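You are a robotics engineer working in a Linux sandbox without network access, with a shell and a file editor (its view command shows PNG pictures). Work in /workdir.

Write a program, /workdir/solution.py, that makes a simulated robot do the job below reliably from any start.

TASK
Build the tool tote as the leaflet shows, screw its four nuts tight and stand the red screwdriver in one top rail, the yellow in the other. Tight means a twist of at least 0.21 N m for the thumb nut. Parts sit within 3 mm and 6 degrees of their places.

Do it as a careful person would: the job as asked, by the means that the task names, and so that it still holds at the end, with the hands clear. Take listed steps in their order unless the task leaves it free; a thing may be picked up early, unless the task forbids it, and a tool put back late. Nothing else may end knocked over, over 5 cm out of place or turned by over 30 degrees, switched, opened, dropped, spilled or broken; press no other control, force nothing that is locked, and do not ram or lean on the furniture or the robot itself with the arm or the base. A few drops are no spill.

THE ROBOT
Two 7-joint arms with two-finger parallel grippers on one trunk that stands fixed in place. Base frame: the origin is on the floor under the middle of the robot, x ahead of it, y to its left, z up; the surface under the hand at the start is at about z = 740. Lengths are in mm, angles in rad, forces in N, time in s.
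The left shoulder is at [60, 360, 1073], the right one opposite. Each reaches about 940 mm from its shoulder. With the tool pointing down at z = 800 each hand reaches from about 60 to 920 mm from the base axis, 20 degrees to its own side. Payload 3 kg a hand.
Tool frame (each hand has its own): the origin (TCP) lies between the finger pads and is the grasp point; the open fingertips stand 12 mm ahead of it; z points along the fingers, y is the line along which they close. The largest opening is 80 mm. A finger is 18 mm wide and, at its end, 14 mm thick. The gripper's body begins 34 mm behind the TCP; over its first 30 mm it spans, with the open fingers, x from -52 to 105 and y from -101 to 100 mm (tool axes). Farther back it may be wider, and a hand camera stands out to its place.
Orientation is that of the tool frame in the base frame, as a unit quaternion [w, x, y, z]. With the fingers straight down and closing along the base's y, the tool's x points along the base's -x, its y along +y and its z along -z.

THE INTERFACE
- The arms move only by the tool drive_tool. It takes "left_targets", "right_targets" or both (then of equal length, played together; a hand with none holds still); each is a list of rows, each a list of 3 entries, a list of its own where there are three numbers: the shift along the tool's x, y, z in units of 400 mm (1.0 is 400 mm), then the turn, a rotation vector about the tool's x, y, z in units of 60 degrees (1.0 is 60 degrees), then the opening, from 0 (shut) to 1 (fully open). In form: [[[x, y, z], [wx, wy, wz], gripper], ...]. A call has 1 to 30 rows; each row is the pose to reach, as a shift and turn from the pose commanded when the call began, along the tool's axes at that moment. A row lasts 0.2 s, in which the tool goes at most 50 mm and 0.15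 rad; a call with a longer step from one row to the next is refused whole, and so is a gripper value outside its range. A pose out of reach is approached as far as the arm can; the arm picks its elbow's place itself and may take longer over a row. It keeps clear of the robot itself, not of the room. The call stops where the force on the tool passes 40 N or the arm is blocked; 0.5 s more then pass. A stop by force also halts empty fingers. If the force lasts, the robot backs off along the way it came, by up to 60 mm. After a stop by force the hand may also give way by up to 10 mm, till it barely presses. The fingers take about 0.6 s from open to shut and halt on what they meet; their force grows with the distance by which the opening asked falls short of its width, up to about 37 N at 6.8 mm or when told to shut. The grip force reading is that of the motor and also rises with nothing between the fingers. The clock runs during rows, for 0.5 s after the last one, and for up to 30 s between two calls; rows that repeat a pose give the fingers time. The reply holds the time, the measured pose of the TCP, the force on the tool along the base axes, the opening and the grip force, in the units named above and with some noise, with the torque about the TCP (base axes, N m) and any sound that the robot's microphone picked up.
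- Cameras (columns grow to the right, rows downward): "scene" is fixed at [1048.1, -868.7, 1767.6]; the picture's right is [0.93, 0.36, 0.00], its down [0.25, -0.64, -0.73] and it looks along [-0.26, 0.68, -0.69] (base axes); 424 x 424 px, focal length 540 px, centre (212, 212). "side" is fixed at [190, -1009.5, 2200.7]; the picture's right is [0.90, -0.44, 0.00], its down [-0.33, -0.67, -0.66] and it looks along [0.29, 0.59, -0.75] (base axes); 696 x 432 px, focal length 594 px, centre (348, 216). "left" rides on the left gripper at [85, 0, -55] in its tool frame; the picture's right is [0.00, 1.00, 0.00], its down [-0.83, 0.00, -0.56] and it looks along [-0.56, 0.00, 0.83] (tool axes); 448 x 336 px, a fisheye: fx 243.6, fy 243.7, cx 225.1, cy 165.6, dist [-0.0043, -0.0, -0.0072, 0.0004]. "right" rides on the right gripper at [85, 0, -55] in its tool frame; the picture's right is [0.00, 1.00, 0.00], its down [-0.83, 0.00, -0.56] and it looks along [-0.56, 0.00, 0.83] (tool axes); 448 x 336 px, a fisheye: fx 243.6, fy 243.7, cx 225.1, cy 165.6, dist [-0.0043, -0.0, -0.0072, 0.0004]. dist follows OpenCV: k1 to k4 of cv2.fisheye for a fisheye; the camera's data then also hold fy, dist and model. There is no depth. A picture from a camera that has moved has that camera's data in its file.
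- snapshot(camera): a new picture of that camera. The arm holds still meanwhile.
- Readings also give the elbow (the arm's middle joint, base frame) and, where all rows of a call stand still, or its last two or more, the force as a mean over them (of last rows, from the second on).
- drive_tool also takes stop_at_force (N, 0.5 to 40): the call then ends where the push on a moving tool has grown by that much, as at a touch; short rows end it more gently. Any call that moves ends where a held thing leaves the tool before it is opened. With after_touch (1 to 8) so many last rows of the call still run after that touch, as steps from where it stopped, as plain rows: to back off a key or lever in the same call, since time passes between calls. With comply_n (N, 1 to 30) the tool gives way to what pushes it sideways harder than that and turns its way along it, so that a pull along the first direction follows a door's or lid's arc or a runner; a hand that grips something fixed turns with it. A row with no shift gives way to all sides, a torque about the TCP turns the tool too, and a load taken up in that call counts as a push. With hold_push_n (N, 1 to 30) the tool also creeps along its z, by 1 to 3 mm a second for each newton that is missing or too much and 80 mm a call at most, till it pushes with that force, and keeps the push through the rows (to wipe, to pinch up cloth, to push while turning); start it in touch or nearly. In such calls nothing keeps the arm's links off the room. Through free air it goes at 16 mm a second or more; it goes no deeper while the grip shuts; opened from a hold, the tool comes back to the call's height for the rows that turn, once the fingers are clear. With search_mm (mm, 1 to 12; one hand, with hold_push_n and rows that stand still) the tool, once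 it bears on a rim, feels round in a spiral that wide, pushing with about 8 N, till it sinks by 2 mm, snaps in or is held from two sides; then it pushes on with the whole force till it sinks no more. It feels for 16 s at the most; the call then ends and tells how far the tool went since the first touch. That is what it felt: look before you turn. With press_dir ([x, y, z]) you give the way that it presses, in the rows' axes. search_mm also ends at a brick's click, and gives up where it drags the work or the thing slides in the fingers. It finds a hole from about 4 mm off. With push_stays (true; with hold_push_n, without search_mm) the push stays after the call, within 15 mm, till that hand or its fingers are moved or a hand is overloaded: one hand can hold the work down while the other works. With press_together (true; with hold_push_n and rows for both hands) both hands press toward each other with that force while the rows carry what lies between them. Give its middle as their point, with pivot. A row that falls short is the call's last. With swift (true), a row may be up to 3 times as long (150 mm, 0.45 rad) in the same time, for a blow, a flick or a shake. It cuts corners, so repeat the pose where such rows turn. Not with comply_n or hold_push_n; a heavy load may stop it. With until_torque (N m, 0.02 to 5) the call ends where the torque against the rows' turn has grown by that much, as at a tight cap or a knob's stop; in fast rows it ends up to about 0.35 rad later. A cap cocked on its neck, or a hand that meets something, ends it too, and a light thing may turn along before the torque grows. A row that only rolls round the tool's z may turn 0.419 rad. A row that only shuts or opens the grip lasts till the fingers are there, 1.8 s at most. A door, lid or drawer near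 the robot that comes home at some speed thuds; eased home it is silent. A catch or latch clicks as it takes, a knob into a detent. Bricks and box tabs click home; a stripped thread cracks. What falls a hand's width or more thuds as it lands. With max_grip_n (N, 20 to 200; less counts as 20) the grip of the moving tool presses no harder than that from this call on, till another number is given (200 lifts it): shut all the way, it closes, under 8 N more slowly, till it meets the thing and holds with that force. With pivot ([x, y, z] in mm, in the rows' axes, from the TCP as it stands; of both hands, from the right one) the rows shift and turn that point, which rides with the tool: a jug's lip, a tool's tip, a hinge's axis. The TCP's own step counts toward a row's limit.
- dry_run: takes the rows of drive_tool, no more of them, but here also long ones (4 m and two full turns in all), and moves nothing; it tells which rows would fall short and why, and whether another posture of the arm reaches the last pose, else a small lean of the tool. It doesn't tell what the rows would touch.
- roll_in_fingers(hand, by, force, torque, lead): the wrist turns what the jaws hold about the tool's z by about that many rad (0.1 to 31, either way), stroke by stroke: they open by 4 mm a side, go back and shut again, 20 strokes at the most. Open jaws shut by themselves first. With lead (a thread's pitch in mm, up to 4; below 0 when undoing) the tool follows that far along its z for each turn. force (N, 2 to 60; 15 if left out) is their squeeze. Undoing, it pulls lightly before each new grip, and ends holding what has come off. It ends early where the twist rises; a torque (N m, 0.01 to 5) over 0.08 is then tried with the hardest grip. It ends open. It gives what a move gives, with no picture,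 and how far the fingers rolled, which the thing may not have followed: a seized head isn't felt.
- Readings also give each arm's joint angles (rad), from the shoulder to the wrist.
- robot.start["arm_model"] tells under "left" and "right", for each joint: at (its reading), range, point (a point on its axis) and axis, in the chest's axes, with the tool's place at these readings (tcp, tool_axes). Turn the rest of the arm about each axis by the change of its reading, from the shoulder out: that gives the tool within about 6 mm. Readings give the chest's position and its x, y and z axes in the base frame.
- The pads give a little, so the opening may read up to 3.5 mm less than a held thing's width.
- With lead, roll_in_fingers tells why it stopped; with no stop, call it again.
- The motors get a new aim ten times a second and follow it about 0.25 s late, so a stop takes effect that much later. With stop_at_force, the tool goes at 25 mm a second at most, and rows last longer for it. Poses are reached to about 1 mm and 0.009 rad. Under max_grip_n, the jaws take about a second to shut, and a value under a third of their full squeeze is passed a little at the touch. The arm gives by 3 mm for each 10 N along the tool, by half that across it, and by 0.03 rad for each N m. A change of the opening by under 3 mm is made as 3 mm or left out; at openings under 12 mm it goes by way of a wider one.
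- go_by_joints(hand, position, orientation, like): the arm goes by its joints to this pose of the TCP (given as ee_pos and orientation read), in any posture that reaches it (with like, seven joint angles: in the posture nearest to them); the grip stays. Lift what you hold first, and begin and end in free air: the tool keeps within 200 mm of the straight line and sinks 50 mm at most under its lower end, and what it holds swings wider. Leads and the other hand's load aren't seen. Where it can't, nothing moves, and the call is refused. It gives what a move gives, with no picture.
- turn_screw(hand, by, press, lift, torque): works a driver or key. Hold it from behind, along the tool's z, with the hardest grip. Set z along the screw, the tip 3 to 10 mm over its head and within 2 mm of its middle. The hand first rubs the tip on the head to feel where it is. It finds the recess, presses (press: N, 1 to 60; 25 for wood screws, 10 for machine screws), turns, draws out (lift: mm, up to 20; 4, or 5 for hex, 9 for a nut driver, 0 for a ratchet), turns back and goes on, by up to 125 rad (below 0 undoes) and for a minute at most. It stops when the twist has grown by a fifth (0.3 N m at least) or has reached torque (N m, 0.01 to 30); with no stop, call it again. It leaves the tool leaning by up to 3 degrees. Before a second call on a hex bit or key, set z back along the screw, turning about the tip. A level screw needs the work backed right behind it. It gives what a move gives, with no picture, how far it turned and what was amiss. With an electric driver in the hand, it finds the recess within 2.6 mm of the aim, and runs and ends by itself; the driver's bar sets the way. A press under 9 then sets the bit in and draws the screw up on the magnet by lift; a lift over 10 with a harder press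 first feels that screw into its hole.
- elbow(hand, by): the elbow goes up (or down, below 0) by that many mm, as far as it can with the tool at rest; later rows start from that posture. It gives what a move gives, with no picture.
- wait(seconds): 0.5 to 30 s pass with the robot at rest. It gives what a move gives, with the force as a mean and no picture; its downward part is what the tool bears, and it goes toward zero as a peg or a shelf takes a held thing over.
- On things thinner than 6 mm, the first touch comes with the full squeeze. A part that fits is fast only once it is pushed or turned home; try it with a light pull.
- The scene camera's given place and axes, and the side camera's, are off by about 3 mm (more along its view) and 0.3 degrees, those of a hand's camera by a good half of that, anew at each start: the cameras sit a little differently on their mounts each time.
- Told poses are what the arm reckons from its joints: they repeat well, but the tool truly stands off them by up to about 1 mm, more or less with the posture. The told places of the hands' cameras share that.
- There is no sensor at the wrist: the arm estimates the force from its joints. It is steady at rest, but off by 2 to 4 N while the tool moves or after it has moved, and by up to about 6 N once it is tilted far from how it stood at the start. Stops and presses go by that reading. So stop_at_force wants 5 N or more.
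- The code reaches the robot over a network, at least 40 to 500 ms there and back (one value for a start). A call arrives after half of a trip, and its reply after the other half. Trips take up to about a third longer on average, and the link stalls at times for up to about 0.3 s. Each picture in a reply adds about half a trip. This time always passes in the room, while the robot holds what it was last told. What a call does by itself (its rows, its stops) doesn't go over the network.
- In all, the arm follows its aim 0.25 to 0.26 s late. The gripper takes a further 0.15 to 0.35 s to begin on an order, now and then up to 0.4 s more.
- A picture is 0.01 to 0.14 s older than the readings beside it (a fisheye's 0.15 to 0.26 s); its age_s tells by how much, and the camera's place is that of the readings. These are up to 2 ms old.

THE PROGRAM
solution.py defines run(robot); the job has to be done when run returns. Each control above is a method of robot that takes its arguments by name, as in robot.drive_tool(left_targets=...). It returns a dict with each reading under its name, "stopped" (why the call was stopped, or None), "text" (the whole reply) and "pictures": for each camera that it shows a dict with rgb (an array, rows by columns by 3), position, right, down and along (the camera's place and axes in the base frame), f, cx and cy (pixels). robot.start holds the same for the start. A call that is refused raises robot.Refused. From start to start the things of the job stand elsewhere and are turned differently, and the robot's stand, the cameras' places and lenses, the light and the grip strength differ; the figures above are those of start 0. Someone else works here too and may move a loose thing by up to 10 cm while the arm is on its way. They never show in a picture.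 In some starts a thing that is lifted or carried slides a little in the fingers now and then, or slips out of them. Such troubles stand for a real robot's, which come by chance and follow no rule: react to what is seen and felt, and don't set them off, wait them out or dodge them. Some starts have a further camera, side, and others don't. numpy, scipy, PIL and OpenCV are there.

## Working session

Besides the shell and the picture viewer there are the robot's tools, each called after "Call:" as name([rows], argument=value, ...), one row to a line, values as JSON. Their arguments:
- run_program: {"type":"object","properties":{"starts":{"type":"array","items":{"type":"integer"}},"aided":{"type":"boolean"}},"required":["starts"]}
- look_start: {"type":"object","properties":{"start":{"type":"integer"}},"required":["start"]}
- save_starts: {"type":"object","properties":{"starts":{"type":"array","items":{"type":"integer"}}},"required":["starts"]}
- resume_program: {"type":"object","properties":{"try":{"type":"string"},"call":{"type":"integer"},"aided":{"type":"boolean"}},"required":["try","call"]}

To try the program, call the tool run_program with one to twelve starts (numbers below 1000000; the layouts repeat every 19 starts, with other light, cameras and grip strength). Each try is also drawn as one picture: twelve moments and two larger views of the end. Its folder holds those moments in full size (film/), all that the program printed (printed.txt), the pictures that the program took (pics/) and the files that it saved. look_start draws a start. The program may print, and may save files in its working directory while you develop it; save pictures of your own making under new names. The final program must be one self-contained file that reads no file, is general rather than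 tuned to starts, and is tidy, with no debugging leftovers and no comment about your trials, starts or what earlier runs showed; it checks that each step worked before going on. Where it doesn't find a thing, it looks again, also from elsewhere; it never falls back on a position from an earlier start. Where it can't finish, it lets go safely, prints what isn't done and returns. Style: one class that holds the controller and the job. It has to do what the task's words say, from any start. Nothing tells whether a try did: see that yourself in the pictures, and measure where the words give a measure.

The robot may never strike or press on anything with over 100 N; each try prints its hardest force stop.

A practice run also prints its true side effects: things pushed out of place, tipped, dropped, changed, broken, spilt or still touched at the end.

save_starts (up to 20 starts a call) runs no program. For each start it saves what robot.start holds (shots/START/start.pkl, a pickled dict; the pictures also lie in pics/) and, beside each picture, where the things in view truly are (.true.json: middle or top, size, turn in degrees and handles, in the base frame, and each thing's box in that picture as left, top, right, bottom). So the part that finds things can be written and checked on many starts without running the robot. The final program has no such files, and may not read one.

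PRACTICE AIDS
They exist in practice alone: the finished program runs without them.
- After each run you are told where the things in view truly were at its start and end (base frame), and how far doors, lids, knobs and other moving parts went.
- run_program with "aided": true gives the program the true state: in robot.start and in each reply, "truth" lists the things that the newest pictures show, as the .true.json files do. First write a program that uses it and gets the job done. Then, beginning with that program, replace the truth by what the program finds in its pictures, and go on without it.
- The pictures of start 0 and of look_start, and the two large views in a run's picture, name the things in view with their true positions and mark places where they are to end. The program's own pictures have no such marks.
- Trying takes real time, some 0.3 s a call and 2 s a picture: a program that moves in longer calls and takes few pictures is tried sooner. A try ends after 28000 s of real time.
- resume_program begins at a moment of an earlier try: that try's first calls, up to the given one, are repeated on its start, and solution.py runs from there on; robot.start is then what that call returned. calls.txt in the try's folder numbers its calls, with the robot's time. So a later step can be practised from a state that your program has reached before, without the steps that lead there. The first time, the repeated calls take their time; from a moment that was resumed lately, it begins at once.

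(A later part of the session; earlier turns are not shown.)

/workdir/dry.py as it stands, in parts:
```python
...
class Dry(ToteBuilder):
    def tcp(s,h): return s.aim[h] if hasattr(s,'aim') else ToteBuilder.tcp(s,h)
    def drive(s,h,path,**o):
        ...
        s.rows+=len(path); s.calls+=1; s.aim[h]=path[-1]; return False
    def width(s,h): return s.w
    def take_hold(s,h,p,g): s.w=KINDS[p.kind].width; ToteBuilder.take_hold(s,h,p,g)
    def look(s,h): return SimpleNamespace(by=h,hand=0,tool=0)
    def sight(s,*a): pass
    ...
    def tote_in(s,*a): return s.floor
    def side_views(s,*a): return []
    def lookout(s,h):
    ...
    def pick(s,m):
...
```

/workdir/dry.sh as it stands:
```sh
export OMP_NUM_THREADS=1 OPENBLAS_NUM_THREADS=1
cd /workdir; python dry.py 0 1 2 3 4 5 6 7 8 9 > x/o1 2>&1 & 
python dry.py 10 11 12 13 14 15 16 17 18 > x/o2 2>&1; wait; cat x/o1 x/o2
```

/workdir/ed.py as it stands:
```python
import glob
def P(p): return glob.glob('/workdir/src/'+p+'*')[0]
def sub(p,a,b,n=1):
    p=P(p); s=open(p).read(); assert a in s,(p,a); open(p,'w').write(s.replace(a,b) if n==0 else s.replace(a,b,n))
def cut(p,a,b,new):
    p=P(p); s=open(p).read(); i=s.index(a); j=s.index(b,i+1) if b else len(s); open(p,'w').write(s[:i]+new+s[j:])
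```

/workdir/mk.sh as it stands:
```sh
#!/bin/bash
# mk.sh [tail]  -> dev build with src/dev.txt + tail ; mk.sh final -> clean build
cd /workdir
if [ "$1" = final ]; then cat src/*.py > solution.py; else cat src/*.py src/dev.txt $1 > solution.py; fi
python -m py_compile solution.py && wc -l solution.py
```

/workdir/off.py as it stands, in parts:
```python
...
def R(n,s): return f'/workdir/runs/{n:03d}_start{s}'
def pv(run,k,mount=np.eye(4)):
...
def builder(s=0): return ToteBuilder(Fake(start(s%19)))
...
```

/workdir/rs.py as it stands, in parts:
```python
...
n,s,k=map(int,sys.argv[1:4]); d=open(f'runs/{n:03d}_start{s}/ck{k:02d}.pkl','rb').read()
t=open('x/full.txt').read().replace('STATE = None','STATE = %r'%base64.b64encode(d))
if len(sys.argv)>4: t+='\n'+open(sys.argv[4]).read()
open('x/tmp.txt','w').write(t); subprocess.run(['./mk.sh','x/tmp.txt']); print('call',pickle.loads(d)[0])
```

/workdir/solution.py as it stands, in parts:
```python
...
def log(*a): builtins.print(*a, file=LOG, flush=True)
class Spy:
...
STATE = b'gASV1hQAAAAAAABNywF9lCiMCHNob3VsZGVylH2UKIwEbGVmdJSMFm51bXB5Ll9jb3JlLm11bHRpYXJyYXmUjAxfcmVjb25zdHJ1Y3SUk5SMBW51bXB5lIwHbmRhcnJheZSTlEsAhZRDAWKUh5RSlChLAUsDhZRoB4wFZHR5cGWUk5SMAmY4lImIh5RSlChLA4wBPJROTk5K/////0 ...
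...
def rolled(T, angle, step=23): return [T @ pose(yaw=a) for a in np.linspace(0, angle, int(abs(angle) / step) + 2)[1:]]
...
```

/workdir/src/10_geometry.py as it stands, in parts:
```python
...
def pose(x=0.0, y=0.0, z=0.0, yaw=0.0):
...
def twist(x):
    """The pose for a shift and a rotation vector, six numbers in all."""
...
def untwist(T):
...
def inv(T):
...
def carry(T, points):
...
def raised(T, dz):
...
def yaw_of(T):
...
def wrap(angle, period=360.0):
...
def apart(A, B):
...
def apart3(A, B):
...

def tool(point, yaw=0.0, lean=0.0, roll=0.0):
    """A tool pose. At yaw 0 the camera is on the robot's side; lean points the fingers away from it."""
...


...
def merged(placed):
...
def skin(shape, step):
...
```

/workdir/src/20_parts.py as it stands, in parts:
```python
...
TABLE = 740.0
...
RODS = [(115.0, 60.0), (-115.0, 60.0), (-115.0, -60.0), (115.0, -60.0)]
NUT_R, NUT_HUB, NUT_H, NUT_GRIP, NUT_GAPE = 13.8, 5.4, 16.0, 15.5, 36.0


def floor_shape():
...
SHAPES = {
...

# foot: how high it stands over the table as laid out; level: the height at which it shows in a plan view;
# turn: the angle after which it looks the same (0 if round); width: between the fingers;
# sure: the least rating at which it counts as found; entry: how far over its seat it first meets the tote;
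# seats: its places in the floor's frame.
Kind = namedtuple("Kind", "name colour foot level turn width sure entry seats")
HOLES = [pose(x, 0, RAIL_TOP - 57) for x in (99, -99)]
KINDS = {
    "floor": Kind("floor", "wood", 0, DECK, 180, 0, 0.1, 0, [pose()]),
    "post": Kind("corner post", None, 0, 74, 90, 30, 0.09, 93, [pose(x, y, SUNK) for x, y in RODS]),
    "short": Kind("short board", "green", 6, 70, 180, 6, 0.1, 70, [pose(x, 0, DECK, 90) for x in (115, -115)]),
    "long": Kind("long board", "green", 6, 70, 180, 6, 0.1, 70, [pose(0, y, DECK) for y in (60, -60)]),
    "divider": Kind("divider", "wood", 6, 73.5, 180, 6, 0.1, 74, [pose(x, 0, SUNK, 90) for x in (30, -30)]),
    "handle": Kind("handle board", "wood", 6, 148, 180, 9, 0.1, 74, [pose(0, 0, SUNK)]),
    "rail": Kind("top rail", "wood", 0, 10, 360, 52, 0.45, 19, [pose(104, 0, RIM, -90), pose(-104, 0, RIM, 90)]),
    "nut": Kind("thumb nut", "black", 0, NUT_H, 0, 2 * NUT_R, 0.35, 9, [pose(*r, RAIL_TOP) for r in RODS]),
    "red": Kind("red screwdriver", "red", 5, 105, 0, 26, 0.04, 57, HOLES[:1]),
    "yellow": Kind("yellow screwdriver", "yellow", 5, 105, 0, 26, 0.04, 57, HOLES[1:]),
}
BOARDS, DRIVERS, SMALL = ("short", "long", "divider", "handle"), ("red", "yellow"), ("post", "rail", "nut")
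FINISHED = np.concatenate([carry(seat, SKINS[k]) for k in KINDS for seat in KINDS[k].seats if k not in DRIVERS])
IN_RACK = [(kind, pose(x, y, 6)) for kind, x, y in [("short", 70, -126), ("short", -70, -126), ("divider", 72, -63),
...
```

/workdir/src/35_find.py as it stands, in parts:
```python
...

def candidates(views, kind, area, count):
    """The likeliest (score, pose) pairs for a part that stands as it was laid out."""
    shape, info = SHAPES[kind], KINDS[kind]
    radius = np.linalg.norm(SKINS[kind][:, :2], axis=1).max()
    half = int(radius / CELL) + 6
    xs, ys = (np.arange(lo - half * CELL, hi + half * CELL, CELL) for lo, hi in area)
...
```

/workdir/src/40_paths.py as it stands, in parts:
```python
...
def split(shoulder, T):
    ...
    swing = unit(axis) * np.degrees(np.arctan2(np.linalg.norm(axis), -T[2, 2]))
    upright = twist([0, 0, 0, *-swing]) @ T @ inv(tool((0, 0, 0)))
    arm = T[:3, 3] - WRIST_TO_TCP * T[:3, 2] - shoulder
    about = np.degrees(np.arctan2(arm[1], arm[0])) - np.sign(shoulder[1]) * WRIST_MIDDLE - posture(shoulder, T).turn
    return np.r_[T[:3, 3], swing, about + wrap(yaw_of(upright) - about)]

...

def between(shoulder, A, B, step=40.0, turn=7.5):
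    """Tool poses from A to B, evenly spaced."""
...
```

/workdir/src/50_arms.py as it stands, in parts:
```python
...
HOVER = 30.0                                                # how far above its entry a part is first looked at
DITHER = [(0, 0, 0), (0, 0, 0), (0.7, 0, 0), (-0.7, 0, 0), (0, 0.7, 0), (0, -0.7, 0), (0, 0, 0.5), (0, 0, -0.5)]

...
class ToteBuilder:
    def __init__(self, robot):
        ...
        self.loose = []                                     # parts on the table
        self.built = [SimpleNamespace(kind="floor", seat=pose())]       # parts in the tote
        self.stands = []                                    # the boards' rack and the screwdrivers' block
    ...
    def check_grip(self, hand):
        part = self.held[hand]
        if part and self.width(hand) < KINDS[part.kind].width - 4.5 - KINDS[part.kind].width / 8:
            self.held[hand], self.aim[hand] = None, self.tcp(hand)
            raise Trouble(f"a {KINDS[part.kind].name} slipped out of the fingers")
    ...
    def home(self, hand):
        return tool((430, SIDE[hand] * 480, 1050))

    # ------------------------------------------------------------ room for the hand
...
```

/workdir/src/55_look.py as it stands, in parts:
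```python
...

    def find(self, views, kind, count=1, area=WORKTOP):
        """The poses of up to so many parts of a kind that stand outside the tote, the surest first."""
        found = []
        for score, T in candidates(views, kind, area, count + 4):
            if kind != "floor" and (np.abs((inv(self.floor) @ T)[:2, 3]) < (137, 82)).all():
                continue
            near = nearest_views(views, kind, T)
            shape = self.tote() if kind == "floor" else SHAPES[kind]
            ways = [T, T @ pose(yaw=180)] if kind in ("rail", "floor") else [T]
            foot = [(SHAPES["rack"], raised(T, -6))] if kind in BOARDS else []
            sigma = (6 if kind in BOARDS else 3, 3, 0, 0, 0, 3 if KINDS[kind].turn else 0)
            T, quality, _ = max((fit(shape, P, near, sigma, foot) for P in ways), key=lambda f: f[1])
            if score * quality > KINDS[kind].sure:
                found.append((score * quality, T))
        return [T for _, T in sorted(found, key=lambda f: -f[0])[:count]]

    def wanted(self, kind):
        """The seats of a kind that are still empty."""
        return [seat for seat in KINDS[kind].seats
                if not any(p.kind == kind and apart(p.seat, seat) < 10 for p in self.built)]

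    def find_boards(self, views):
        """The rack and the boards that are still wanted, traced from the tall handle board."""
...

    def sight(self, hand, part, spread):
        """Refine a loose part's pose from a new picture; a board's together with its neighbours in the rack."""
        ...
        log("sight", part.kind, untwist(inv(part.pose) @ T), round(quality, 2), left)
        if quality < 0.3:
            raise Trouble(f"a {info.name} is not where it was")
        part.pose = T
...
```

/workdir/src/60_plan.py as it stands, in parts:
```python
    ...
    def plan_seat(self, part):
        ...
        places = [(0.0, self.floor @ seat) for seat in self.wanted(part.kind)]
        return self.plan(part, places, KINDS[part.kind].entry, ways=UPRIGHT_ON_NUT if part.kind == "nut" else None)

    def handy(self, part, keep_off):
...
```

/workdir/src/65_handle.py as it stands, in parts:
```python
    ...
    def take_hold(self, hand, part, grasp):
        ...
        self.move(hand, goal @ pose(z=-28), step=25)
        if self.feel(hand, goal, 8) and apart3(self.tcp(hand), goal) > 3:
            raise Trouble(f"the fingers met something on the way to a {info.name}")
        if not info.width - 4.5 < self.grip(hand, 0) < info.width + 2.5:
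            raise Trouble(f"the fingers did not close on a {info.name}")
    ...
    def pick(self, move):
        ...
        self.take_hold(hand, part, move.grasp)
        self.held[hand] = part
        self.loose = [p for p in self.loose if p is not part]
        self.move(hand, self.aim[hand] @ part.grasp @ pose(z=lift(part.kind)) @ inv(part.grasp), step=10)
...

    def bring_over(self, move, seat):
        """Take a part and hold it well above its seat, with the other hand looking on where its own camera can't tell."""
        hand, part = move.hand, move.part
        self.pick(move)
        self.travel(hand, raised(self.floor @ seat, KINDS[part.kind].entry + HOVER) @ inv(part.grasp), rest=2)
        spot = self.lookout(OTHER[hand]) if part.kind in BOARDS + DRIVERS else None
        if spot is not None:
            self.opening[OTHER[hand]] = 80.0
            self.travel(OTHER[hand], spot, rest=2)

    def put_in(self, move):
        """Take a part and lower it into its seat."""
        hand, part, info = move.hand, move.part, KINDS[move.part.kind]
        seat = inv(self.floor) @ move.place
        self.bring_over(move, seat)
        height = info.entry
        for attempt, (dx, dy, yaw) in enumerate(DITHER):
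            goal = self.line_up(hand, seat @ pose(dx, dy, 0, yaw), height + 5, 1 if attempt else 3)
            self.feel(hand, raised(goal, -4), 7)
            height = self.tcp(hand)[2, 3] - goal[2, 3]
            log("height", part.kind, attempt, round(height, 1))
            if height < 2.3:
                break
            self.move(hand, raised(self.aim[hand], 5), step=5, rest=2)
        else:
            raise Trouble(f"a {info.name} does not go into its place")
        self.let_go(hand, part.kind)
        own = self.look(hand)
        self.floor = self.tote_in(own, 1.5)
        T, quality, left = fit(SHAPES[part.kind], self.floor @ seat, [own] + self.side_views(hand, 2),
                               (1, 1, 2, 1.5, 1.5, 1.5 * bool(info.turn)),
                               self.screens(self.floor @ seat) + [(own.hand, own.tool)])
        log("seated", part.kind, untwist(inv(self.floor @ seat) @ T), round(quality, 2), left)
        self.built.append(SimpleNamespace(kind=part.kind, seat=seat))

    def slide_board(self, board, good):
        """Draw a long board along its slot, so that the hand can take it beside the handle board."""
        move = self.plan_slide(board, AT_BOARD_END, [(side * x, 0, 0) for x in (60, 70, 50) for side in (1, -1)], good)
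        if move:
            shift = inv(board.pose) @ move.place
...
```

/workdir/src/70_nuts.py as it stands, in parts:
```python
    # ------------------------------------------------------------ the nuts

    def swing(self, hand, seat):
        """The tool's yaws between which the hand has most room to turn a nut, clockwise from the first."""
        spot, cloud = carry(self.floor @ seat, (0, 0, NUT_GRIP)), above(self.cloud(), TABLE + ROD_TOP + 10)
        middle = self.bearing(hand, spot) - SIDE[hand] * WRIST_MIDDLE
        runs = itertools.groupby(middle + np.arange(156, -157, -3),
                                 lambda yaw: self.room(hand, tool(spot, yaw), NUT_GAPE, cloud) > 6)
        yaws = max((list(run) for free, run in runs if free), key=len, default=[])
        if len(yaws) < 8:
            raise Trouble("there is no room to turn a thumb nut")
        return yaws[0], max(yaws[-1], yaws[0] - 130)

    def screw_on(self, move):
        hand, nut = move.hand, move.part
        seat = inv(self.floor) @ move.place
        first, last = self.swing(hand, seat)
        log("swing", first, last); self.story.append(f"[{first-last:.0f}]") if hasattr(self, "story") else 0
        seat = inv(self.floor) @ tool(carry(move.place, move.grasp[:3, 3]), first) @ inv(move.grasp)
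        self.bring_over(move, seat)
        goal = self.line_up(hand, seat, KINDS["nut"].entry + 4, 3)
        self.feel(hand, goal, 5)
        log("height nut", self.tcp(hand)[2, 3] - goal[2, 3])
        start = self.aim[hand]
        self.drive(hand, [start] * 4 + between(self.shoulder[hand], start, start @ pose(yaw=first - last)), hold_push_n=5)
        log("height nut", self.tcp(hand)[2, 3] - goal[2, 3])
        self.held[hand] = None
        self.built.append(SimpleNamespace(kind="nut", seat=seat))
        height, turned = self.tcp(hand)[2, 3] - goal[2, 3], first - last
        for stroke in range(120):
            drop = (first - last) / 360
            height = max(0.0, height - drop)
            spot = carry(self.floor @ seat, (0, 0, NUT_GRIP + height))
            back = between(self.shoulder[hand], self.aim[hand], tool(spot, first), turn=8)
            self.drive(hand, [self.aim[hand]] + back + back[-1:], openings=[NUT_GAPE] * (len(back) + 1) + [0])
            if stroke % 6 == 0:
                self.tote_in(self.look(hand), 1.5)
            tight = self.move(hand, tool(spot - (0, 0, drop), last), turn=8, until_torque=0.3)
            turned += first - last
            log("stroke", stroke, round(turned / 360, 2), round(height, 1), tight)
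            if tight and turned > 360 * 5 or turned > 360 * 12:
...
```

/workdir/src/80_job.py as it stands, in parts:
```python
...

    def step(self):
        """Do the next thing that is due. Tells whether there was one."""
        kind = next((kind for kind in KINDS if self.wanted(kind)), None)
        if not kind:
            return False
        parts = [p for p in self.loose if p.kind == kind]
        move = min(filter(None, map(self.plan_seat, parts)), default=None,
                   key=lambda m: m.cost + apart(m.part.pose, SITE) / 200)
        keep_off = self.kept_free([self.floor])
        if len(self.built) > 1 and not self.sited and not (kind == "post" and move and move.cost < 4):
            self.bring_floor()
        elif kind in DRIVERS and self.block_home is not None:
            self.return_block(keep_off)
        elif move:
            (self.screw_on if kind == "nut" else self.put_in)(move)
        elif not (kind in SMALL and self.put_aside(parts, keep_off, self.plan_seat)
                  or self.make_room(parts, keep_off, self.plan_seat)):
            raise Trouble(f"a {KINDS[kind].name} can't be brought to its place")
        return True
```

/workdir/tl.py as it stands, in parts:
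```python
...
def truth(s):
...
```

```bash
cd /workdir; cp -r src x/src_c5; python - <<'E'
from ed import *
# ---- parts: threshold for a close picture
cut('20','# foot: how high','BOARDS, DRIVERS, SMALL','''# foot: how high it stands over the table as laid out; level: the height at which it shows in a plan view;
# turn: the angle after which it looks the same (0 if round); width: between the fingers;
# sure: the least rating at which it counts as found in a plan view; seen: the least share of its edges
# that a close picture has to show; entry: how far over its seat it first meets the tote;
# seats: its places in the floor's frame.
Kind = namedtuple("Kind", "name colour foot level turn width sure seen entry seats")
HOLES = [pose(x, 0, RAIL_TOP - 57) for x in (99, -99)]
KINDS = {
    "floor": Kind("floor", "wood", 0, DECK, 180, 0, 0.1, 0.33, 0, [pose()]),
    "post": Kind("corner post", None, 0, 74, 90, 30, 0.09, 0.5, 93, [pose(x, y, SUNK) for x, y in RODS]),
    "short": Kind("short board", "green", 6, 70, 180, 6, 0.1, 0.42, 70, [pose(x, 0, DECK, 90) for x in (115, -115)]),
    "long": Kind("long board", "green", 6, 70, 180, 6, 0.1, 0.42, 70, [pose(0, y, DECK) for y in (60, -60)]),
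    "divider": Kind("divider", "wood", 6, 73.5, 180, 6, 0.1, 0.42, 74, [pose(x, 0, SUNK, 90) for x in (30, -30)]),
    "handle": Kind("handle board", "wood", 6, 148, 180, 9, 0.1, 0.42, 74, [pose(0, 0, SUNK)]),
    "rail": Kind("top rail", "wood", 0, 10, 360, 52, 0.45, 0.55, 19, [pose(104, 0, RIM, -90), pose(-104, 0, RIM, 90)]),
    "nut": Kind("thumb nut", "black", 0, NUT_H, 0, 2 * NUT_R, 0.35, 0.48, 9, [pose(*r, RAIL_TOP) for r in RODS]),
    "red": Kind("red screwdriver", "red", 5, 105, 0, 26, 0.04, 0.3, 57, HOLES[:1]),
    "yellow": Kind("yellow screwdriver", "yellow", 5, 105, 0, 26, 0.04, 0.3, 57, HOLES[1:]),
}
''')
sub('20','NUT_R, NUT_HUB, NUT_H, NUT_GRIP, NUT_GAPE = 13.8, 5.4, 16.0, 15.5, 36.0\n','''NUT_R, NUT_HUB, NUT_H, NUT_GRIP, NUT_GAPE = 13.8, 5.4, 16.0, 15.5, 36.0
THREAD = 6.0                # how far over the rail a nut takes the thread; it sinks by 1 mm a turn
''')
# ---- find: any shape
sub('35','''def candidates(views, kind, area, count):
    """The likeliest (score, pose) pairs for a part that stands as it was laid out."""
    shape, info = SHAPES[kind], KINDS[kind]
    radius = np.linalg.norm(SKINS[kind][:, :2], axis=1).max()
''','''def candidates(views, shape, info, area, count):
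    """The likeliest (score, pose) pairs for a shape that stands on the table."""
    radius = np.linalg.norm(skin(shape, 7)[:, :2], axis=1).max()
''')
sub('40','''def between(shoulder''','''def rolled(T, angle, step):
    """Poses that only roll the tool about the fingers' axis."""
    return [T @ pose(yaw=a) for a in np.linspace(0, angle, int(abs(angle) / step) + 2)[1:]]


def between(shoulder''')
sub('10','''def tool(point''','''def heading(T):
    """The yaw of a tool that points down."""
    return yaw_of(T @ inv(tool((0, 0, 0))))


def tool(point''')
sub('40','''    upright = twist([0, 0, 0, *-swing]) @ T @ inv(tool((0, 0, 0)))
''','')
sub('40','wrap(yaw_of(upright) - about)','wrap(heading(twist([0, 0, 0, *-swing]) @ T) - about)')
# ---- arms
sub('50','''        if part and self.width(hand) < KINDS[part.kind].width - 4.5 - KINDS[part.kind].width / 8:
''','''        if part and ("left the tool" in self.now["text"] or self.width(hand) < 0.875 * KINDS[part.kind].width - 4.5):
''')
sub('50','''        return tool((430, SIDE[hand] * 480, 1050))
''','''        """Where the hand waits; over the table if it holds a part."""
        return tool((600, SIDE[hand] * 420, 1090) if self.held[hand] else (430, SIDE[hand] * 480, 1050))

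    def back_off(self, hand):
        """Get a hand out from among the parts, wherever it was stopped."""
        if self.held[hand] or self.aim[hand][2, 3] > 940:
            return
        if self.width(hand) > 2 and self.opening[hand] < self.width(hand):
            self.grip(hand, min(80.0, self.width(hand) + 12))
        self.move(hand, self.pulled_in(hand, self.aim[hand] @ pose(z=-60)), step=15)
''')
sub('50','''        self.built = [SimpleNamespace(kind="floor", seat=pose())]       # parts in the tote''','''        self.built = [SimpleNamespace(kind="floor", seat=pose(), fast=True)]        # parts in the tote''')
# ---- look
cut('55','    def find(self','    def wanted','''    def find(self, views, kind, count=1, area=WORKTOP):
        """The poses of up to so many parts of a kind that stand outside the tote, the surest first."""
        found, shape, info = [], self.tote() if kind == "floor" else SHAPES[kind], KINDS[kind]
        if kind == "floor" and not self.wanted("short"):
            info = info._replace(level=RIM, colour=None, sure=0.04)
        for score, T in candidates(views, shape, info, area, count + 4):
            if kind != "floor" and (np.abs((inv(self.floor) @ T)[:2, 3]) < (137, 82)).all():
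                continue
            near = nearest_views(views, kind, T)
            ways = [T, T @ pose(yaw=180)] if kind in ("rail", "floor") else [T]
            foot = [(SHAPES["rack"], raised(T, -6))] if kind in BOARDS else []
            sigma = (6 if kind in BOARDS else 3, 3, 0, 0, 0, 3 if info.turn else 0)
            T, quality, _ = max((fit(shape, P, near, sigma, foot) for P in ways), key=lambda f: f[1])
            if score * quality > info.sure:
                found.append((score * quality, T))
        log("find", kind, [round(f[0], 2) for f in found])
        return [T for _, T in sorted(found, key=lambda f: -f[0])[:count]]

''')
cut('55','    def find_boards','    def sight(self','''    def missing(self, kind):
        """How many more parts of a kind are needed than are known to lie about."""
        return len(self.wanted(kind)) - sum(p.kind == kind for p in self.loose)

    def note_stand(self, kind, T):
        self.stands = [p for p in self.stands if p.kind != kind] + [SimpleNamespace(kind=kind, pose=T)]

    def find_boards(self, views):
        """The rack and the boards that are still wanted, traced from the tall handle board."""
        for handle in self.find(views, "handle"):
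            ways = [handle @ pose(yaw=a) @ inv(IN_RACK[-1][1]) for a in (0, 180)]
            ways = [T for T in ways if any(p.kind == "rack" and apart(p.pose, T) < 120 for p in self.stands)] or ways
            load = merged([(SHAPES[kind], place) for kind, place in IN_RACK if self.wanted(kind)])
            rack = max((fit(load, T, nearest_views(views, "rack", T, 4), (3, 2, 0, 0, 0, 1.5), [(SHAPES["rack"], T)])
                        for T in ways), key=lambda f: f[1])[0]
            self.note_stand("rack", rack)
            for kind in BOARDS:
                fits = []
                for place in [place for k, place in IN_RACK if k == kind and self.missing(kind)]:
                    others = [(SHAPES[k], rack @ P) for k, P in IN_RACK if P is not place and self.wanted(k)]
                    starts = [rack @ place @ pose(x) for x in ((0, -60, 60) if kind == "long" else (0,))]
                    fits.append(max((fit(SHAPES[kind], T, nearest_views(views, kind, T, 4), (20, 1, 0, 1, 0, 0.5),
                                         others + [(SHAPES["rack"], rack)]) for T in starts), key=lambda f: f[1]))
                log("boards", kind, [round(f[1], 2) for f in fits])
                fits = sorted(fits, key=lambda f: -f[1])[:self.missing(kind)]
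                self.loose += [SimpleNamespace(kind=kind, pose=T) for T, quality, _ in fits if quality > 0.3]

    def find_in_seat(self, views, kind, seat, hands=()):
        """Take note of a part that is in this seat, or part of the way in. Tells whether there is one."""
        info, best = KINDS[kind], (None, 0.0)
        for height in np.arange(0, info.entry + 4, 8):
            start = raised(self.floor @ seat, height)
            T, quality, _ = fit(SHAPES[kind], start, views, (1, 1, 3, 1.5, 1.5, 1.5 * bool(info.turn)),
                                self.screens(start) + list(hands))
            best = (T, quality) if quality > best[1] + 0.08 else best
            if best[1] > info.seen + 0.15:
                break
        log("seated", kind, best[0] is not None and untwist(inv(self.floor @ seat) @ best[0]), round(best[1], 2))
        if best[1] < info.seen:
            return False
        height = (inv(self.floor @ seat) @ best[0])[2, 3]
        if kind == "nut" and height < THREAD + 1:
            self.built.append(SimpleNamespace(kind=kind, seat=raised(seat, max(height, 0)), fast=False))
        elif height < 3:
            self.built.append(SimpleNamespace(kind=kind, seat=seat, fast=True))
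        else:
            self.loose.append(SimpleNamespace(kind=kind, pose=best[0]))
        return True

    def recognise(self, views):
        """Find all that is not yet in the tote. Tells whether nothing is missing."""
        self.loose, self.built = [], [p for p in self.built if p.fast]
        for seat in self.wanted(self.due()) if self.due() else ():
            self.find_in_seat(nearest_views(views, self.due(), self.floor @ seat), self.due(), seat)
        if self.wanted("handle"):
            self.find_boards(views)
        for kind in SMALL + DRIVERS:
            if self.missing(kind):
                self.loose += [SimpleNamespace(kind=kind, pose=T) for T in self.find(views, kind, self.missing(kind))]
        feet = np.array([p.pose[:2, 3] for p in self.loose if p.kind in DRIVERS])
        if len(feet) == 2 and np.linalg.norm(feet[1] - feet[0]) < 110:
            self.note_stand("block", pose(*feet.mean(0), TABLE, np.degrees(np.arctan2(*(feet[1] - feet[0])[::-1]))))
        return not any(map(self.missing, KINDS))

    def tote(self):
        """All that is built, as one shape in the floor's frame."""
        return merged([(SHAPES[p.kind], p.seat) for p in self.built if p.kind != "nut"])

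    def find_tote(self, views):
        """Find the tote near its last place, or else anywhere. Tells whether it was found."""
        if self.floor is not None:
            T, quality, _ = fit(self.tote(), self.floor, nearest_views(views, "floor", self.floor), (6, 6, 0, 0, 0, 2))
            log("tote again", untwist(inv(self.floor) @ T), round(quality, 2))
            if quality > 0.5:
                self.floor = T
                return True
        for self.floor in self.find(views, "floor"):
            return True
        return False

    def survey(self):
        """Look the table over, from other places too while something is missing.

        While one hand holds a part, the other one only looks for the tote.
        """
        views, hands = [], [hand for hand in HANDS if not self.held[hand]]
        for shift in (0, 60, -50):
            views += [view for hand in hands for view in self.sweep(hand, shift)]
            if not self.find_tote(views):
                continue
            if len(hands) == 1:
                return
            for hand in HANDS[::-1]:
                self.calibrated[hand] = self.calibrated[hand] or self.calibrate(hand)
            for view in views:
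                view.pose = view.told @ self.mount[view.by]
            if self.recognise(views) and all(self.calibrated.values()):
                return
        raise Trouble("not all parts can be found")

''')
sub('55','''    def missing(self''','''    def due(self):
        """The kind of part that the leaflet asks for next."""
        return next((kind for kind in KINDS if self.wanted(kind)), None)

    def missing(self''')
sub('55','''        for seat in self.wanted(self.due()) if self.due() else ():
            self.find_in_seat(nearest_views(views, self.due(), self.floor @ seat), self.due(), seat)
''','''        kind = self.due()
        for seat in self.wanted(kind) if kind else ():
            self.find_in_seat(nearest_views(views, kind, self.floor @ seat), kind, seat)
''')
sub('55','''        if quality < 0.3:
            raise Trouble(f"a {info.name} is not where it was")''','''        if quality < info.seen:
            raise Trouble(f"a {info.name} is not where it was")''')
sub('55','''        if quality < 0.3:
            raise Trouble("the tote is not''','''        if quality < KINDS["floor"].seen:
            raise Trouble("the tote is not''')
# ---- handling
sub('65','''        if self.feel(hand, goal, 8) and apart3(self.tcp(hand), goal) > 3:
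            raise Trouble(f"the fingers met something on the way to a {info.name}")
''','''        if self.feel(hand, goal, 8):
            if apart3(self.tcp(hand), goal) > 4:
                raise Trouble(f"the fingers met something on the way to a {info.name}")
            self.move(hand, raised(self.aim[hand], 3), rest=1)
''')
sub('65','''        self.held[hand] = part
''','''        self.held[hand], part.move = part, move
''')
cut('65','    def bring_over','    def slide_board','''    def bring_over(self, move, seat):
        """Hold a part well above its seat, with the other hand looking on where its own camera can't tell."""
        hand, part = move.hand, move.part
        if not self.held[hand]:
            self.pick(move)
        self.travel(hand, raised(self.floor @ seat, KINDS[part.kind].entry + HOVER) @ inv(part.grasp), rest=2)
        spot = self.lookout(OTHER[hand]) if part.kind in BOARDS + DRIVERS else None
        if spot is not None:
            self.opening[OTHER[hand]] = 80.0
            self.travel(OTHER[hand], spot, rest=2)

    def over(self, hand, goal):
        return self.tcp(hand)[2, 3] - goal[2, 3]

    def put_in(self, move):
        """Take a part, lower it into its seat and see that it sits there."""
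        hand, part, info = move.hand, move.part, KINDS[move.part.kind]
        self.bring_over(move, move.seat)
        height = info.entry
        for attempt, (dx, dy, yaw) in enumerate(DITHER):
            goal = self.line_up(hand, move.seat @ pose(dx, dy, 0, yaw), height + 5, 1 if attempt else 3)
            self.feel(hand, raised(goal, -4), 7)
            log("height", part.kind, attempt, round(self.over(hand, goal), 1))
            if 2.3 < self.over(hand, goal) < 12:
                self.feel(hand, raised(goal, -4), 7)
                log("height", part.kind, attempt, round(self.over(hand, goal), 1))
            height = self.over(hand, goal)
            if height < (12 if part.kind == "rail" else 2.3):       # a rail that is on its rods drops the rest
                break
            self.move(hand, raised(self.aim[hand], 5), step=5, rest=2)
        else:
            raise Trouble(f"a {info.name} does not go into its place")
        self.let_go(hand, part.kind)
        own = self.look(hand)
        self.floor = self.tote_in(own, 1.5)
        if not self.find_in_seat([own] + self.side_views(hand, 2), part.kind, move.seat, [(own.hand, own.tool)]):
            raise Trouble(f"a {info.name} is not seen in its place")

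''')
sub('60','''        return self.plan(part, places, KINDS[part.kind].entry, ways=UPRIGHT_ON_NUT if part.kind == "nut" else None)
''','''        move = self.plan(part, places, KINDS[part.kind].entry, ways=UPRIGHT_ON_NUT if part.kind == "nut" else None)
        if move:
            move.seat = inv(self.floor) @ move.place
        return move
''')
open('src/70_nuts.py','w').write('''    # ------------------------------------------------------------ the nuts

    def swing(self, hand, seat):
        """Where the hand has most room to turn a nut: its yaw from the floor's, and the angle clockwise from there."""
        spot, cloud = carry(self.floor @ seat, (0, 0, NUT_GRIP)), above(self.cloud(), TABLE + ROD_TOP + 16)
        middle = self.bearing(hand, spot) - SIDE[hand] * WRIST_MIDDLE
        runs = itertools.groupby(middle + np.arange(156, -157, -3),
                                 lambda yaw: self.room(hand, tool(spot, yaw), NUT_GAPE, cloud) > 6)
        yaws = max((list(run) for free, run in runs if free), key=len, default=[])
        if len(yaws) < 8 or posture(self.shoulder[hand], tool(spot)).stretch < 1:
            raise Trouble("there is no room to turn a thumb nut")
        return yaws[0] - yaw_of(self.floor), min(yaws[0] - yaws[-1], 150.0)

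    def set_nut(self, move):
        """Take a nut, put it on the tip of its rod and give it a first turn under a light push."""
        hand = move.hand
        first, swing = self.swing(hand, move.seat)
        log("swing", first, swing)
        seat = tool(carry(move.seat, move.grasp[:3, 3]), first) @ inv(move.grasp)
        self.bring_over(move, seat)
        for spread in (3, 1, 1):
            goal = self.line_up(hand, seat, KINDS["nut"].entry + 4, spread)
            self.feel(hand, goal, 5)
            self.drive(hand, [self.aim[hand]] * 5, hold_push_n=5)
            log("height nut", round(self.over(hand, goal), 1))
            if self.over(hand, goal) > THREAD + 0.8:
                self.drive(hand, [self.aim[hand]] * 3, hold_push_n=5, search_mm=4)
                log("height nut", round(self.over(hand, goal), 1))
            if self.over(hand, goal) < THREAD + 0.8:
                break
            self.move(hand, raised(self.aim[hand], 10), step=5, rest=2)
        else:
            raise Trouble("a thumb nut does not go onto its rod")
        self.drive(hand, rolled(self.aim[hand], swing, 8), hold_push_n=5)
        self.held[hand] = None
        self.grip(hand, NUT_GAPE)
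        self.aim[hand] = self.tcp(hand)
        self.built.append(SimpleNamespace(kind="nut", seat=raised(seat, THREAD - swing / 360), fast=False))
        self.tighten(hand, self.built[-1], first, swing)

    def come_to_nut(self, nut):
        """Take up the turning of a nut that is on its rod."""
        spot = carry(self.floor @ nut.seat, (0, 0, NUT_GRIP))
        hand = max(HANDS, key=lambda h: posture(self.shoulder[h], tool(spot)).stretch)
        first, swing = self.swing(hand, nut.seat)
        grasp = tool(carry(nut.seat, (0, 0, NUT_GRIP + 1)), first)
        self.opening[hand] = NUT_GAPE
        self.travel(hand, raised(self.floor @ grasp, 50), rest=2)
        self.floor = self.tote_in(self.look(hand), 4)
        self.move(hand, raised(self.floor @ grasp, 25), step=15)
        if self.feel(hand, self.floor @ grasp, 8):
            raise Trouble("the fingers met something on the way to a thumb nut")
        self.tighten(hand, nut, first, swing)

    def sight_nut(self, hand, nut):
        """See that a nut is as far down its rod as its turns should have taken it."""
        view = self.look(hand)
        self.floor = self.tote_in(view, 2)
        T, quality, _ = fit(SHAPES["nut"], self.floor @ nut.seat, [view], (0.15, 0.15, 2, 0.3, 0.3, 0),
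                            [(self.tote(), self.floor)])
        log("nut", round(nut.seat[2, 3] - RAIL_TOP, 2), round((inv(self.floor) @ T)[2, 3] - RAIL_TOP, 2), round(quality, 2))
        if quality < 0.35 or (inv(self.floor @ nut.seat) @ T)[2, 3] > 2:
            raise Trouble("a thumb nut does not go down its rod")

    def tighten(self, hand, nut, first, swing):
        """Turn a nut stroke by stroke, slowly at the end, till it has stood up to the torque twice running."""
        stops, left = 0, 360 * (nut.seat[2, 3] - RAIL_TOP)
        for stroke in itertools.count():
            if stroke % 6 == 0:
                self.sight_nut(hand, nut)
            start, yaw = yaw_of(self.floor) + first, heading(self.aim[hand])
            centred = tool(carry(self.floor @ nut.seat, (0, 0, NUT_GRIP)), yaw)
            back = [self.aim[hand], centred] + rolled(centred, wrap(yaw - start + 90) - 90, 23)
            self.drive(hand, back + back[-1:] * 2, openings=[NUT_GAPE] * (len(back) + 1) + [0])
            if not 2 * NUT_R - 4 < self.width(hand) < 2 * NUT_R + 2.5:
                raise Trouble("the fingers did not close on a thumb nut")
            angle, step, torque = (min(swing, 50), 6, TIGHT) if stops or left < 75 else (min(swing, left - 50), 23, 0.45)
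            stopped = self.drive(hand, rolled(self.aim[hand], angle, step), until_torque=torque)
            stops = stops + 1 if stopped else 0
            left -= wrap(start - heading(self.tcp(hand)) - 90) + 90
            log("stroke", stroke, round(left), stops)
            if stops == 2:
                break
            if left < -900:
                raise Trouble("a thumb nut does not get tight")
            nut.seat[2, 3] = RAIL_TOP + max(left, 0) / 360
        nut.seat[2, 3] = RAIL_TOP
        self.let_go(hand, "nut")
        self.sight_nut(hand, nut)
        nut.fast = True

''')
sub('50','''DITHER =''','''TIGHT = 0.3                                                 # N m: the twist asked for, and a margin for the reading's noise
DITHER =''')
cut('80','    def step(self',None,'''    def step(self):
        """Do the next thing that is due. Tells whether there was one."""
        for part in self.held.values():
            if part:
                self.put_in(part.move)
                return True
        for nut in self.built:
            if not nut.fast:
                self.come_to_nut(nut)
                return True
        kind = self.due()
        if not kind:
            return False
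        parts = [p for p in self.loose if p.kind == kind]
        move = min(filter(None, map(self.plan_seat, parts)), default=None,
                   key=lambda m: m.cost + apart(m.part.pose, SITE) / 200)
        keep_off = self.kept_free([self.floor])
        if len(self.built) > 1 and not self.sited and not (kind == "post" and move and move.cost < 4):
            self.bring_floor()
        elif kind in DRIVERS and self.block_home is not None:
            self.return_block(keep_off)
        elif move:
            (self.set_nut if kind == "nut" else self.put_in)(move)
        elif not (kind in SMALL and self.put_aside(parts, keep_off, self.plan_seat)
                  or self.make_room(parts, keep_off, self.plan_seat)):
            raise Trouble(f"a {KINDS[kind].name} can't be brought to its place")
        return True

    def take_stock(self):
        """Get the hands clear and find out anew where everything is. A board or screwdriver stays in the hand."""
        for hand, part in self.held.items():
            if part and part.kind in SMALL:
                self.set_down(hand, part.pose)
            self.back_off(hand)
            if self.held[hand]:
                self.travel(hand, self.home(hand))
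        self.drag, self.sited = None, self.sited and len(self.wanted("short")) < 2
        self.survey()

    def leave(self):
        """Put back what is still in a hand, and take the hands away."""
        for hand, part in self.held.items():
            try:
                if part:
                    self.set_down(hand, part.pose)
                self.back_off(hand)
                self.travel(hand, self.home(hand))
            except (Trouble, self.robot.Refused) as trouble:
                print(f"While leaving: {trouble}.")

    def build(self):
        """Do the job. After any trouble, take stock and go on from there, as long as the work advances."""
        troubles, idle, lost = 0, 0, True
        while troubles < 5 and idle < 25:
            before = sum(p.fast for p in self.built)
            try:
                if lost:
                    self.take_stock()
                lost = False
                checkpoint(self)
                if not self.step():
                    break
            except (Trouble, ValueError, self.robot.Refused) as trouble:
                print(f"Taking stock again: {trouble}.")
                log("TROUBLE", trouble, ">".join(f.name for f in traceback.extract_tb(trouble.__traceback__)))
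                troubles, lost = troubles + 1, True
            troubles, idle = (0, 0) if sum(p.fast for p in self.built) > before else (troubles, idle + 1)
        self.leave()
        self.built = [p for p in self.built if p.fast]
        undone = [f"{len(self.wanted(kind))} x {info.name}" for kind, info in KINDS.items() if self.wanted(kind)]
        print("Not done: " + ", ".join(undone) + "." if undone else "The tote is built.")


def run(robot):
    ToteBuilder(robot).build()
''')
open('x/full.txt','w').write('''STATE = None
CK = [0]
def checkpoint(b):
    i = CK[0]; CK[0] += 1
    pickle.dump((b.robot.n, {k: v for k, v in b.__dict__.items() if k not in ('robot', 'now', 'take_stock')}), open(f'ck{i:02d}.pkl', 'wb'))
    log(f"== ck{i} call {b.robot.n} t={b.robot.last['time_s']} built {len(b.built) - 1} cpu {time.process_time():.0f}")
def begin(robot):
    robot = Spy(robot)
    if STATE:
        import base64
        robot.n, d = pickle.loads(base64.b64decode(STATE)); b = ToteBuilder.__new__(ToteBuilder); b.__dict__.update(d); b.robot = robot; b.now = robot.r.wait(seconds=0.5); robot.n += 1; robot.last = b.now
        b.take_stock = lambda: b.__dict__.pop('take_stock')
        return b
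    return ToteBuilder(robot)
def print(*a): log('PRINT', *a)
def run(robot):
    try: begin(robot).build()
    except Exception: log('CRASH', traceback.format_exc()[-900:])
''')
open('x/quick.txt','w').write('''def _tighten(self, hand, nut, first, swing):
    self.sight_nut(hand, nut); self.let_go(hand, "nut"); nut.fast = True
ToteBuilder.tighten = _tighten
''')
s=open('dry.py').read()
s=s.replace("    def width(s,h)","""    def raise_elbow(s,h): pass
    def over(s,h,g): return 0
    def tighten(s,h,nut,first,swing): s.story.append(f'[{swing:.0f}]'); s.let_go(h,'nut'); nut.fast=True; nut.seat[2,3]=RAIL_TOP
    def find_in_seat(s,v,kind,seat,hands=()): s.built.append(SimpleNamespace(kind=kind,seat=seat,fast=True)); return True
    def width(s,h)""")
open('dry.py','w').write(s)
E
./mk.sh x/full.txt; time ./dry.sh 2>&1 | cut -c1-330
```

```text
1819 solution.py
bash: line 612: ./dry.sh: Permission denied
real	0m0.002s
user	0m0.001s
sys	0m0.002s
```

```bash
cd /workdir; chmod +x dry.sh; time ./dry.sh 2>&1 | cut -c1-380
```

```text
0 poR poL poR/5 poL/10 slide-raL30/15 raR> slide-raX PULL100 slide-raX nuR>/10 nuR>/45$14 slide-raX PULL100 slide-raX DRAG(630,10,100|3) slide-raX shL <5> shL <5> loL <5> slide-loL60/0 loL <5> diL <5> diL <5> haL <20> raR slide-raX TROUBLE a top rail can't be brought to its place [651s cpu 12]
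1 poR poR poL raR>/15$7 nuR> DRAG(612,-30,90|0) poL>/35$9 poR nuR>/30$12 shL <0> shL <0> loL <15> slide-loL60/0 loL <15> diL <0> diL <0> haL <30> raR raR nuR [123] nuR [123] nuR>/5 nuR [84] nuR>/5 nuR [72] reR/30$8 <0> yeR/40$9 <30> [896s cpu 22]
2 poR poL poR> raR>$5 DRAG(630,-50,100|0) poR poR shL <5> shL <5> loL <5> slide-loL60/10 loL <5> diL <5> diL <5> haL <20> raR raR/10$8 nuR [123] nuR [123] nuR>/25$8 nuR [96] nuR>/15 nuR [60] reR/5 <5> yeR/10 <25> [859s cpu 20]
3 poR poR slide-raR30/0 raR>$4 DRAG(650,-10,-70|0) poR poR/25$7 shL <5> shL <5> loL <5> slide-loL60/0 loL <5> diL <5> diL <5> haL <10> raR raR nuR [123] nuR [120] nuR [102] nuR [54] reR/10 <35> yeR/10 <10> [765s cpu 13]
4 poR poR raR>$4 slide-raR42/0 PULL40 nuR>/35$13 PULL40 DRAG(650,-90,-110|0) poR poR shL <5> shL <5> loL <35> slide-loL60/10 loL <25> diL <5> diL <5> haL <40> raR raR/15$8 nuR [123] nuR [123] nuR [69] nuR [81] reR <5> yeR/10 <35> [838s cpu 22]
5 poR poL nuR> nuR> slide-raR30/10 raR>$5 raR>/20$10 DRAG(630,10,100|0) poR poR shL <5> shL <5> loL <5> slide-loL60/0 loL <5> diL <5> diL <5> haL <20> raR raR nuR [90] nuR [123] nuR>/10$5 nuR [123] nuR>/10 nuR [63] reR/10 <5> yeR/20$5 <25> [907s cpu 27]
6 poL poR poR raR> nuR> nuR> raR> DRAG(612,-10,90|0) poR shL <0> shL <0> loL <15> slide-loL60/10 loL <15> diL <0> diL <0> haL <30> raR raR nuR [81] nuR [123] nuR [123] nuR [72] reR/5 <15> yeR/30$7 <30> [863s cpu 23]
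7 poR poR raR> DRAG(630,-90,-100|0) poR poR/15$5 shL <5> shL <5> loL <25> slide-loL60/10 loL <20> diL <5> diL <5> haL <40> raR raR nuR [120] nuR>/10 nuR [123] nuR>/10 nuR [78] nuR>/5 nuR [75] reR <5> yeR <40> [816s cpu 22]
8 poR poR poR/5 nuR> nuR> poR>/30$9 DRAG(630,10,100|0) poR shL <5> shL <5> loL <5> slide-loL60/10 loL <5> diL <5> diL <5> haL <20> raR raR/5 nuR [123] nuR [90] nuR [123] nuR [63] reR/35$9 <5> yeR/40$9 <40> [796s cpu 14]
9 poL poR raR> nuR> raR>$6 raR>$7 raR>$7 raR>$7 raR>$7 raR>$7 raR>$7 raR>$7 raR>$7 raR>$7 raR>$7 raR>$7 raR>$7 raR>$7 raR>$7 raR>$7 raR>$7 raR>$7 raR>$7 raR>$7 raR>$7 raR>$7 raR>$7 raR>$7 raR>$7 raR>$7 raR>$7 raR>$7 raR>$7 raR>$7 raR>$7 raR>$7 raR>$7 [864s cpu 71]
10 poR poR/10 raR> raR>$5 nuR> DRAG(612,-30,90|0) poR poR shL <0> shL <0> loL <15> slide-loL60/10 loL <15> diL <0> diL <0> haL/6$7 <30> raR raR nuR [123] nuR [84] nuR [123] nuL>/40$15 nuR [72] reR <15> yeR/10 <15> [862s cpu 37]
11 poR poR raR>/5$7 DRAG(630,-30,80|0) poR poR shL <5> shL <5> loL <20> slide-loL60/10 loL <25> diL <5> diL <5> haL <40> raR raR nuR [120] nuR [123] nuR [78] nuR>/20$7 nuR [75] reR <5> yeR/15 <5> [773s cpu 13]
12 poR poR/5 raR> nuR> nuR> DRAG(650,-10,110|0) poR poR/15$5 shL <5> shL <5> loL <5> slide-loL60/10 loL <5> diL <5> diL <5> haL <10> raR raR nuR [120] nuR [123] nuR [102] nuR [54] reR/20$5 <10> yeR/20$5 <35> REACH left -2 56 ['haL'] take_hold take_hold REACH left -2 56 ['haL'] pick pick [811s cpu 18]
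13 poR poR DRAG(612,10,90|0) poR poR/20$6 shL <0> shL <0> loL <15> slide-loL60/0 loL <15> diL <0> diL <0> haL <30> raR raR nuR [123] nuR [123] nuR [81] nuR [72] reR/25$7 <0> yeR/20$5 <15> [728s cpu 13]
14 poL poR poR raR>$5 DRAG(630,-70,80|0) poR shL <5> shL <5> loL <25> slide-loL60/0 loL <25> diL <5> diL <5> haL <40> raR raR$4 nuR [78] nuR [123] nuR>/10$5 nuR [123] TROUBLE a thumb nut can't be brought to its place [687s cpu 13]
15 poR poR poR DRAG(612,10,-90|0) poR/15$6 shL <0> shL <0> loL <15> slide-loL60/10 loL <15> diL <0> diL <0> haL <30> raR raR nuR [123] nuR [123] nuR [81] nuR [72] reR/25$6 <30> yeR/30$8 <0> [708s cpu 10]
16 poR poR raR> nuR>/40$14 DRAG(630,-30,80|0) poR poR shL <5> shL <5> loL <20> slide-loL60/0 loL <25> diL <5> diL <5> haL <40> raR raR nuR [120] nuR [123] nuR [75] nuR [78] reR/25$7 <5> yeR/30$7 <20> [790s cpu 17]
17 poR poR nuR> slide-raR90/0 DRAG(650,-90,-110|0) poR poR/10$4 shL <5> shL <5> loL <35> slide-loL60/10 loL <25> diL <5> diL <5> haL <40> raR raR/5$7 nuR [123] nuR [123] nuR [69] nuR [81] reR/10 <5> yeR/10 <35> [757s cpu 24]
18 poR poR poR> raR> nuR> nuR>/20$7 poR> DRAG(650,10,-70|0) poR poR shL <5> shL <5> loL <5> slide-loL60/10 loL <5> diL <5> diL <5> haL <10> raR raR nuR [102] nuR [123] nuR [54] nuR>/15$6 nuR [123] reR <35> yeR <10> [880s cpu 21]
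real	4m7.363s
user	6m49.147s
sys	0m1.050s
```

```bash
cd /workdir; cat > x/quick.txt <<'E'
_full = ToteBuilder.tighten
def _tighten(self, hand, nut, first, swing):
    if not any(p.kind == 'nut' and p.fast for p in self.built): return _full(self, hand, nut, first, swing)
    self.sight_nut(hand, nut); self.let_go(hand, "nut"); nut.fast = True
ToteBuilder.tighten = _tighten
E
cat x/full.txt x/quick.txt > x/tmp.txt; ./mk.sh x/tmp.txt; python -m pyflakes solution.py 2>&1 | head; python - <<'E'
# offline check of the survey code on stored pictures
from off import *
import off
off.log=print
b=builder(3); run=R(15,3)
views=[pv(run,k) for k in range(16)]
for v in views: v.by=v.cam
t=time.time(); print(b.find_tote(views), untwist(b.floor)); print(b.recognise(views), time.time()-t)
print(b.find_tote(views))
E
```

```text
1824 solution.py
python3.13: No module named pyflakes
find floor [0.58, 0.16, 0.11, 0.1]
True [717.7   42.79 740.     0.     0.   175.4 ]
seated post [ 1.83  0.61  2.06 -1.6   0.46 -0.1 ] 0.33
seated post [ 0.35  0.51 -5.46 -1.23  1.17  0.32] 0.2
seated post [-1.94 -1.63  1.04  1.23 -0.79  0.76] 0.19
seated post [ 1.83  0.08 -1.64 -0.91  2.38  0.26] 0.31
find handle [0.19, 0.2, 0.19, 0.16, 0.39]
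boards short [0.73, 0.73]
boards long [0.79, 0.66]
boards divider [0.67, 0.68]
boards handle [0.61]
find post [0.32, 0.23, 0.19, 0.25]
find rail [0.85, 0.81]
find nut [0.85, 0.86, 0.92, 0.93]
find red [0.13]
find yellow [0.12]
True 16.163965702056885
tote again [0. 0. 0. 0. 0. 0.] 0.67
True
```

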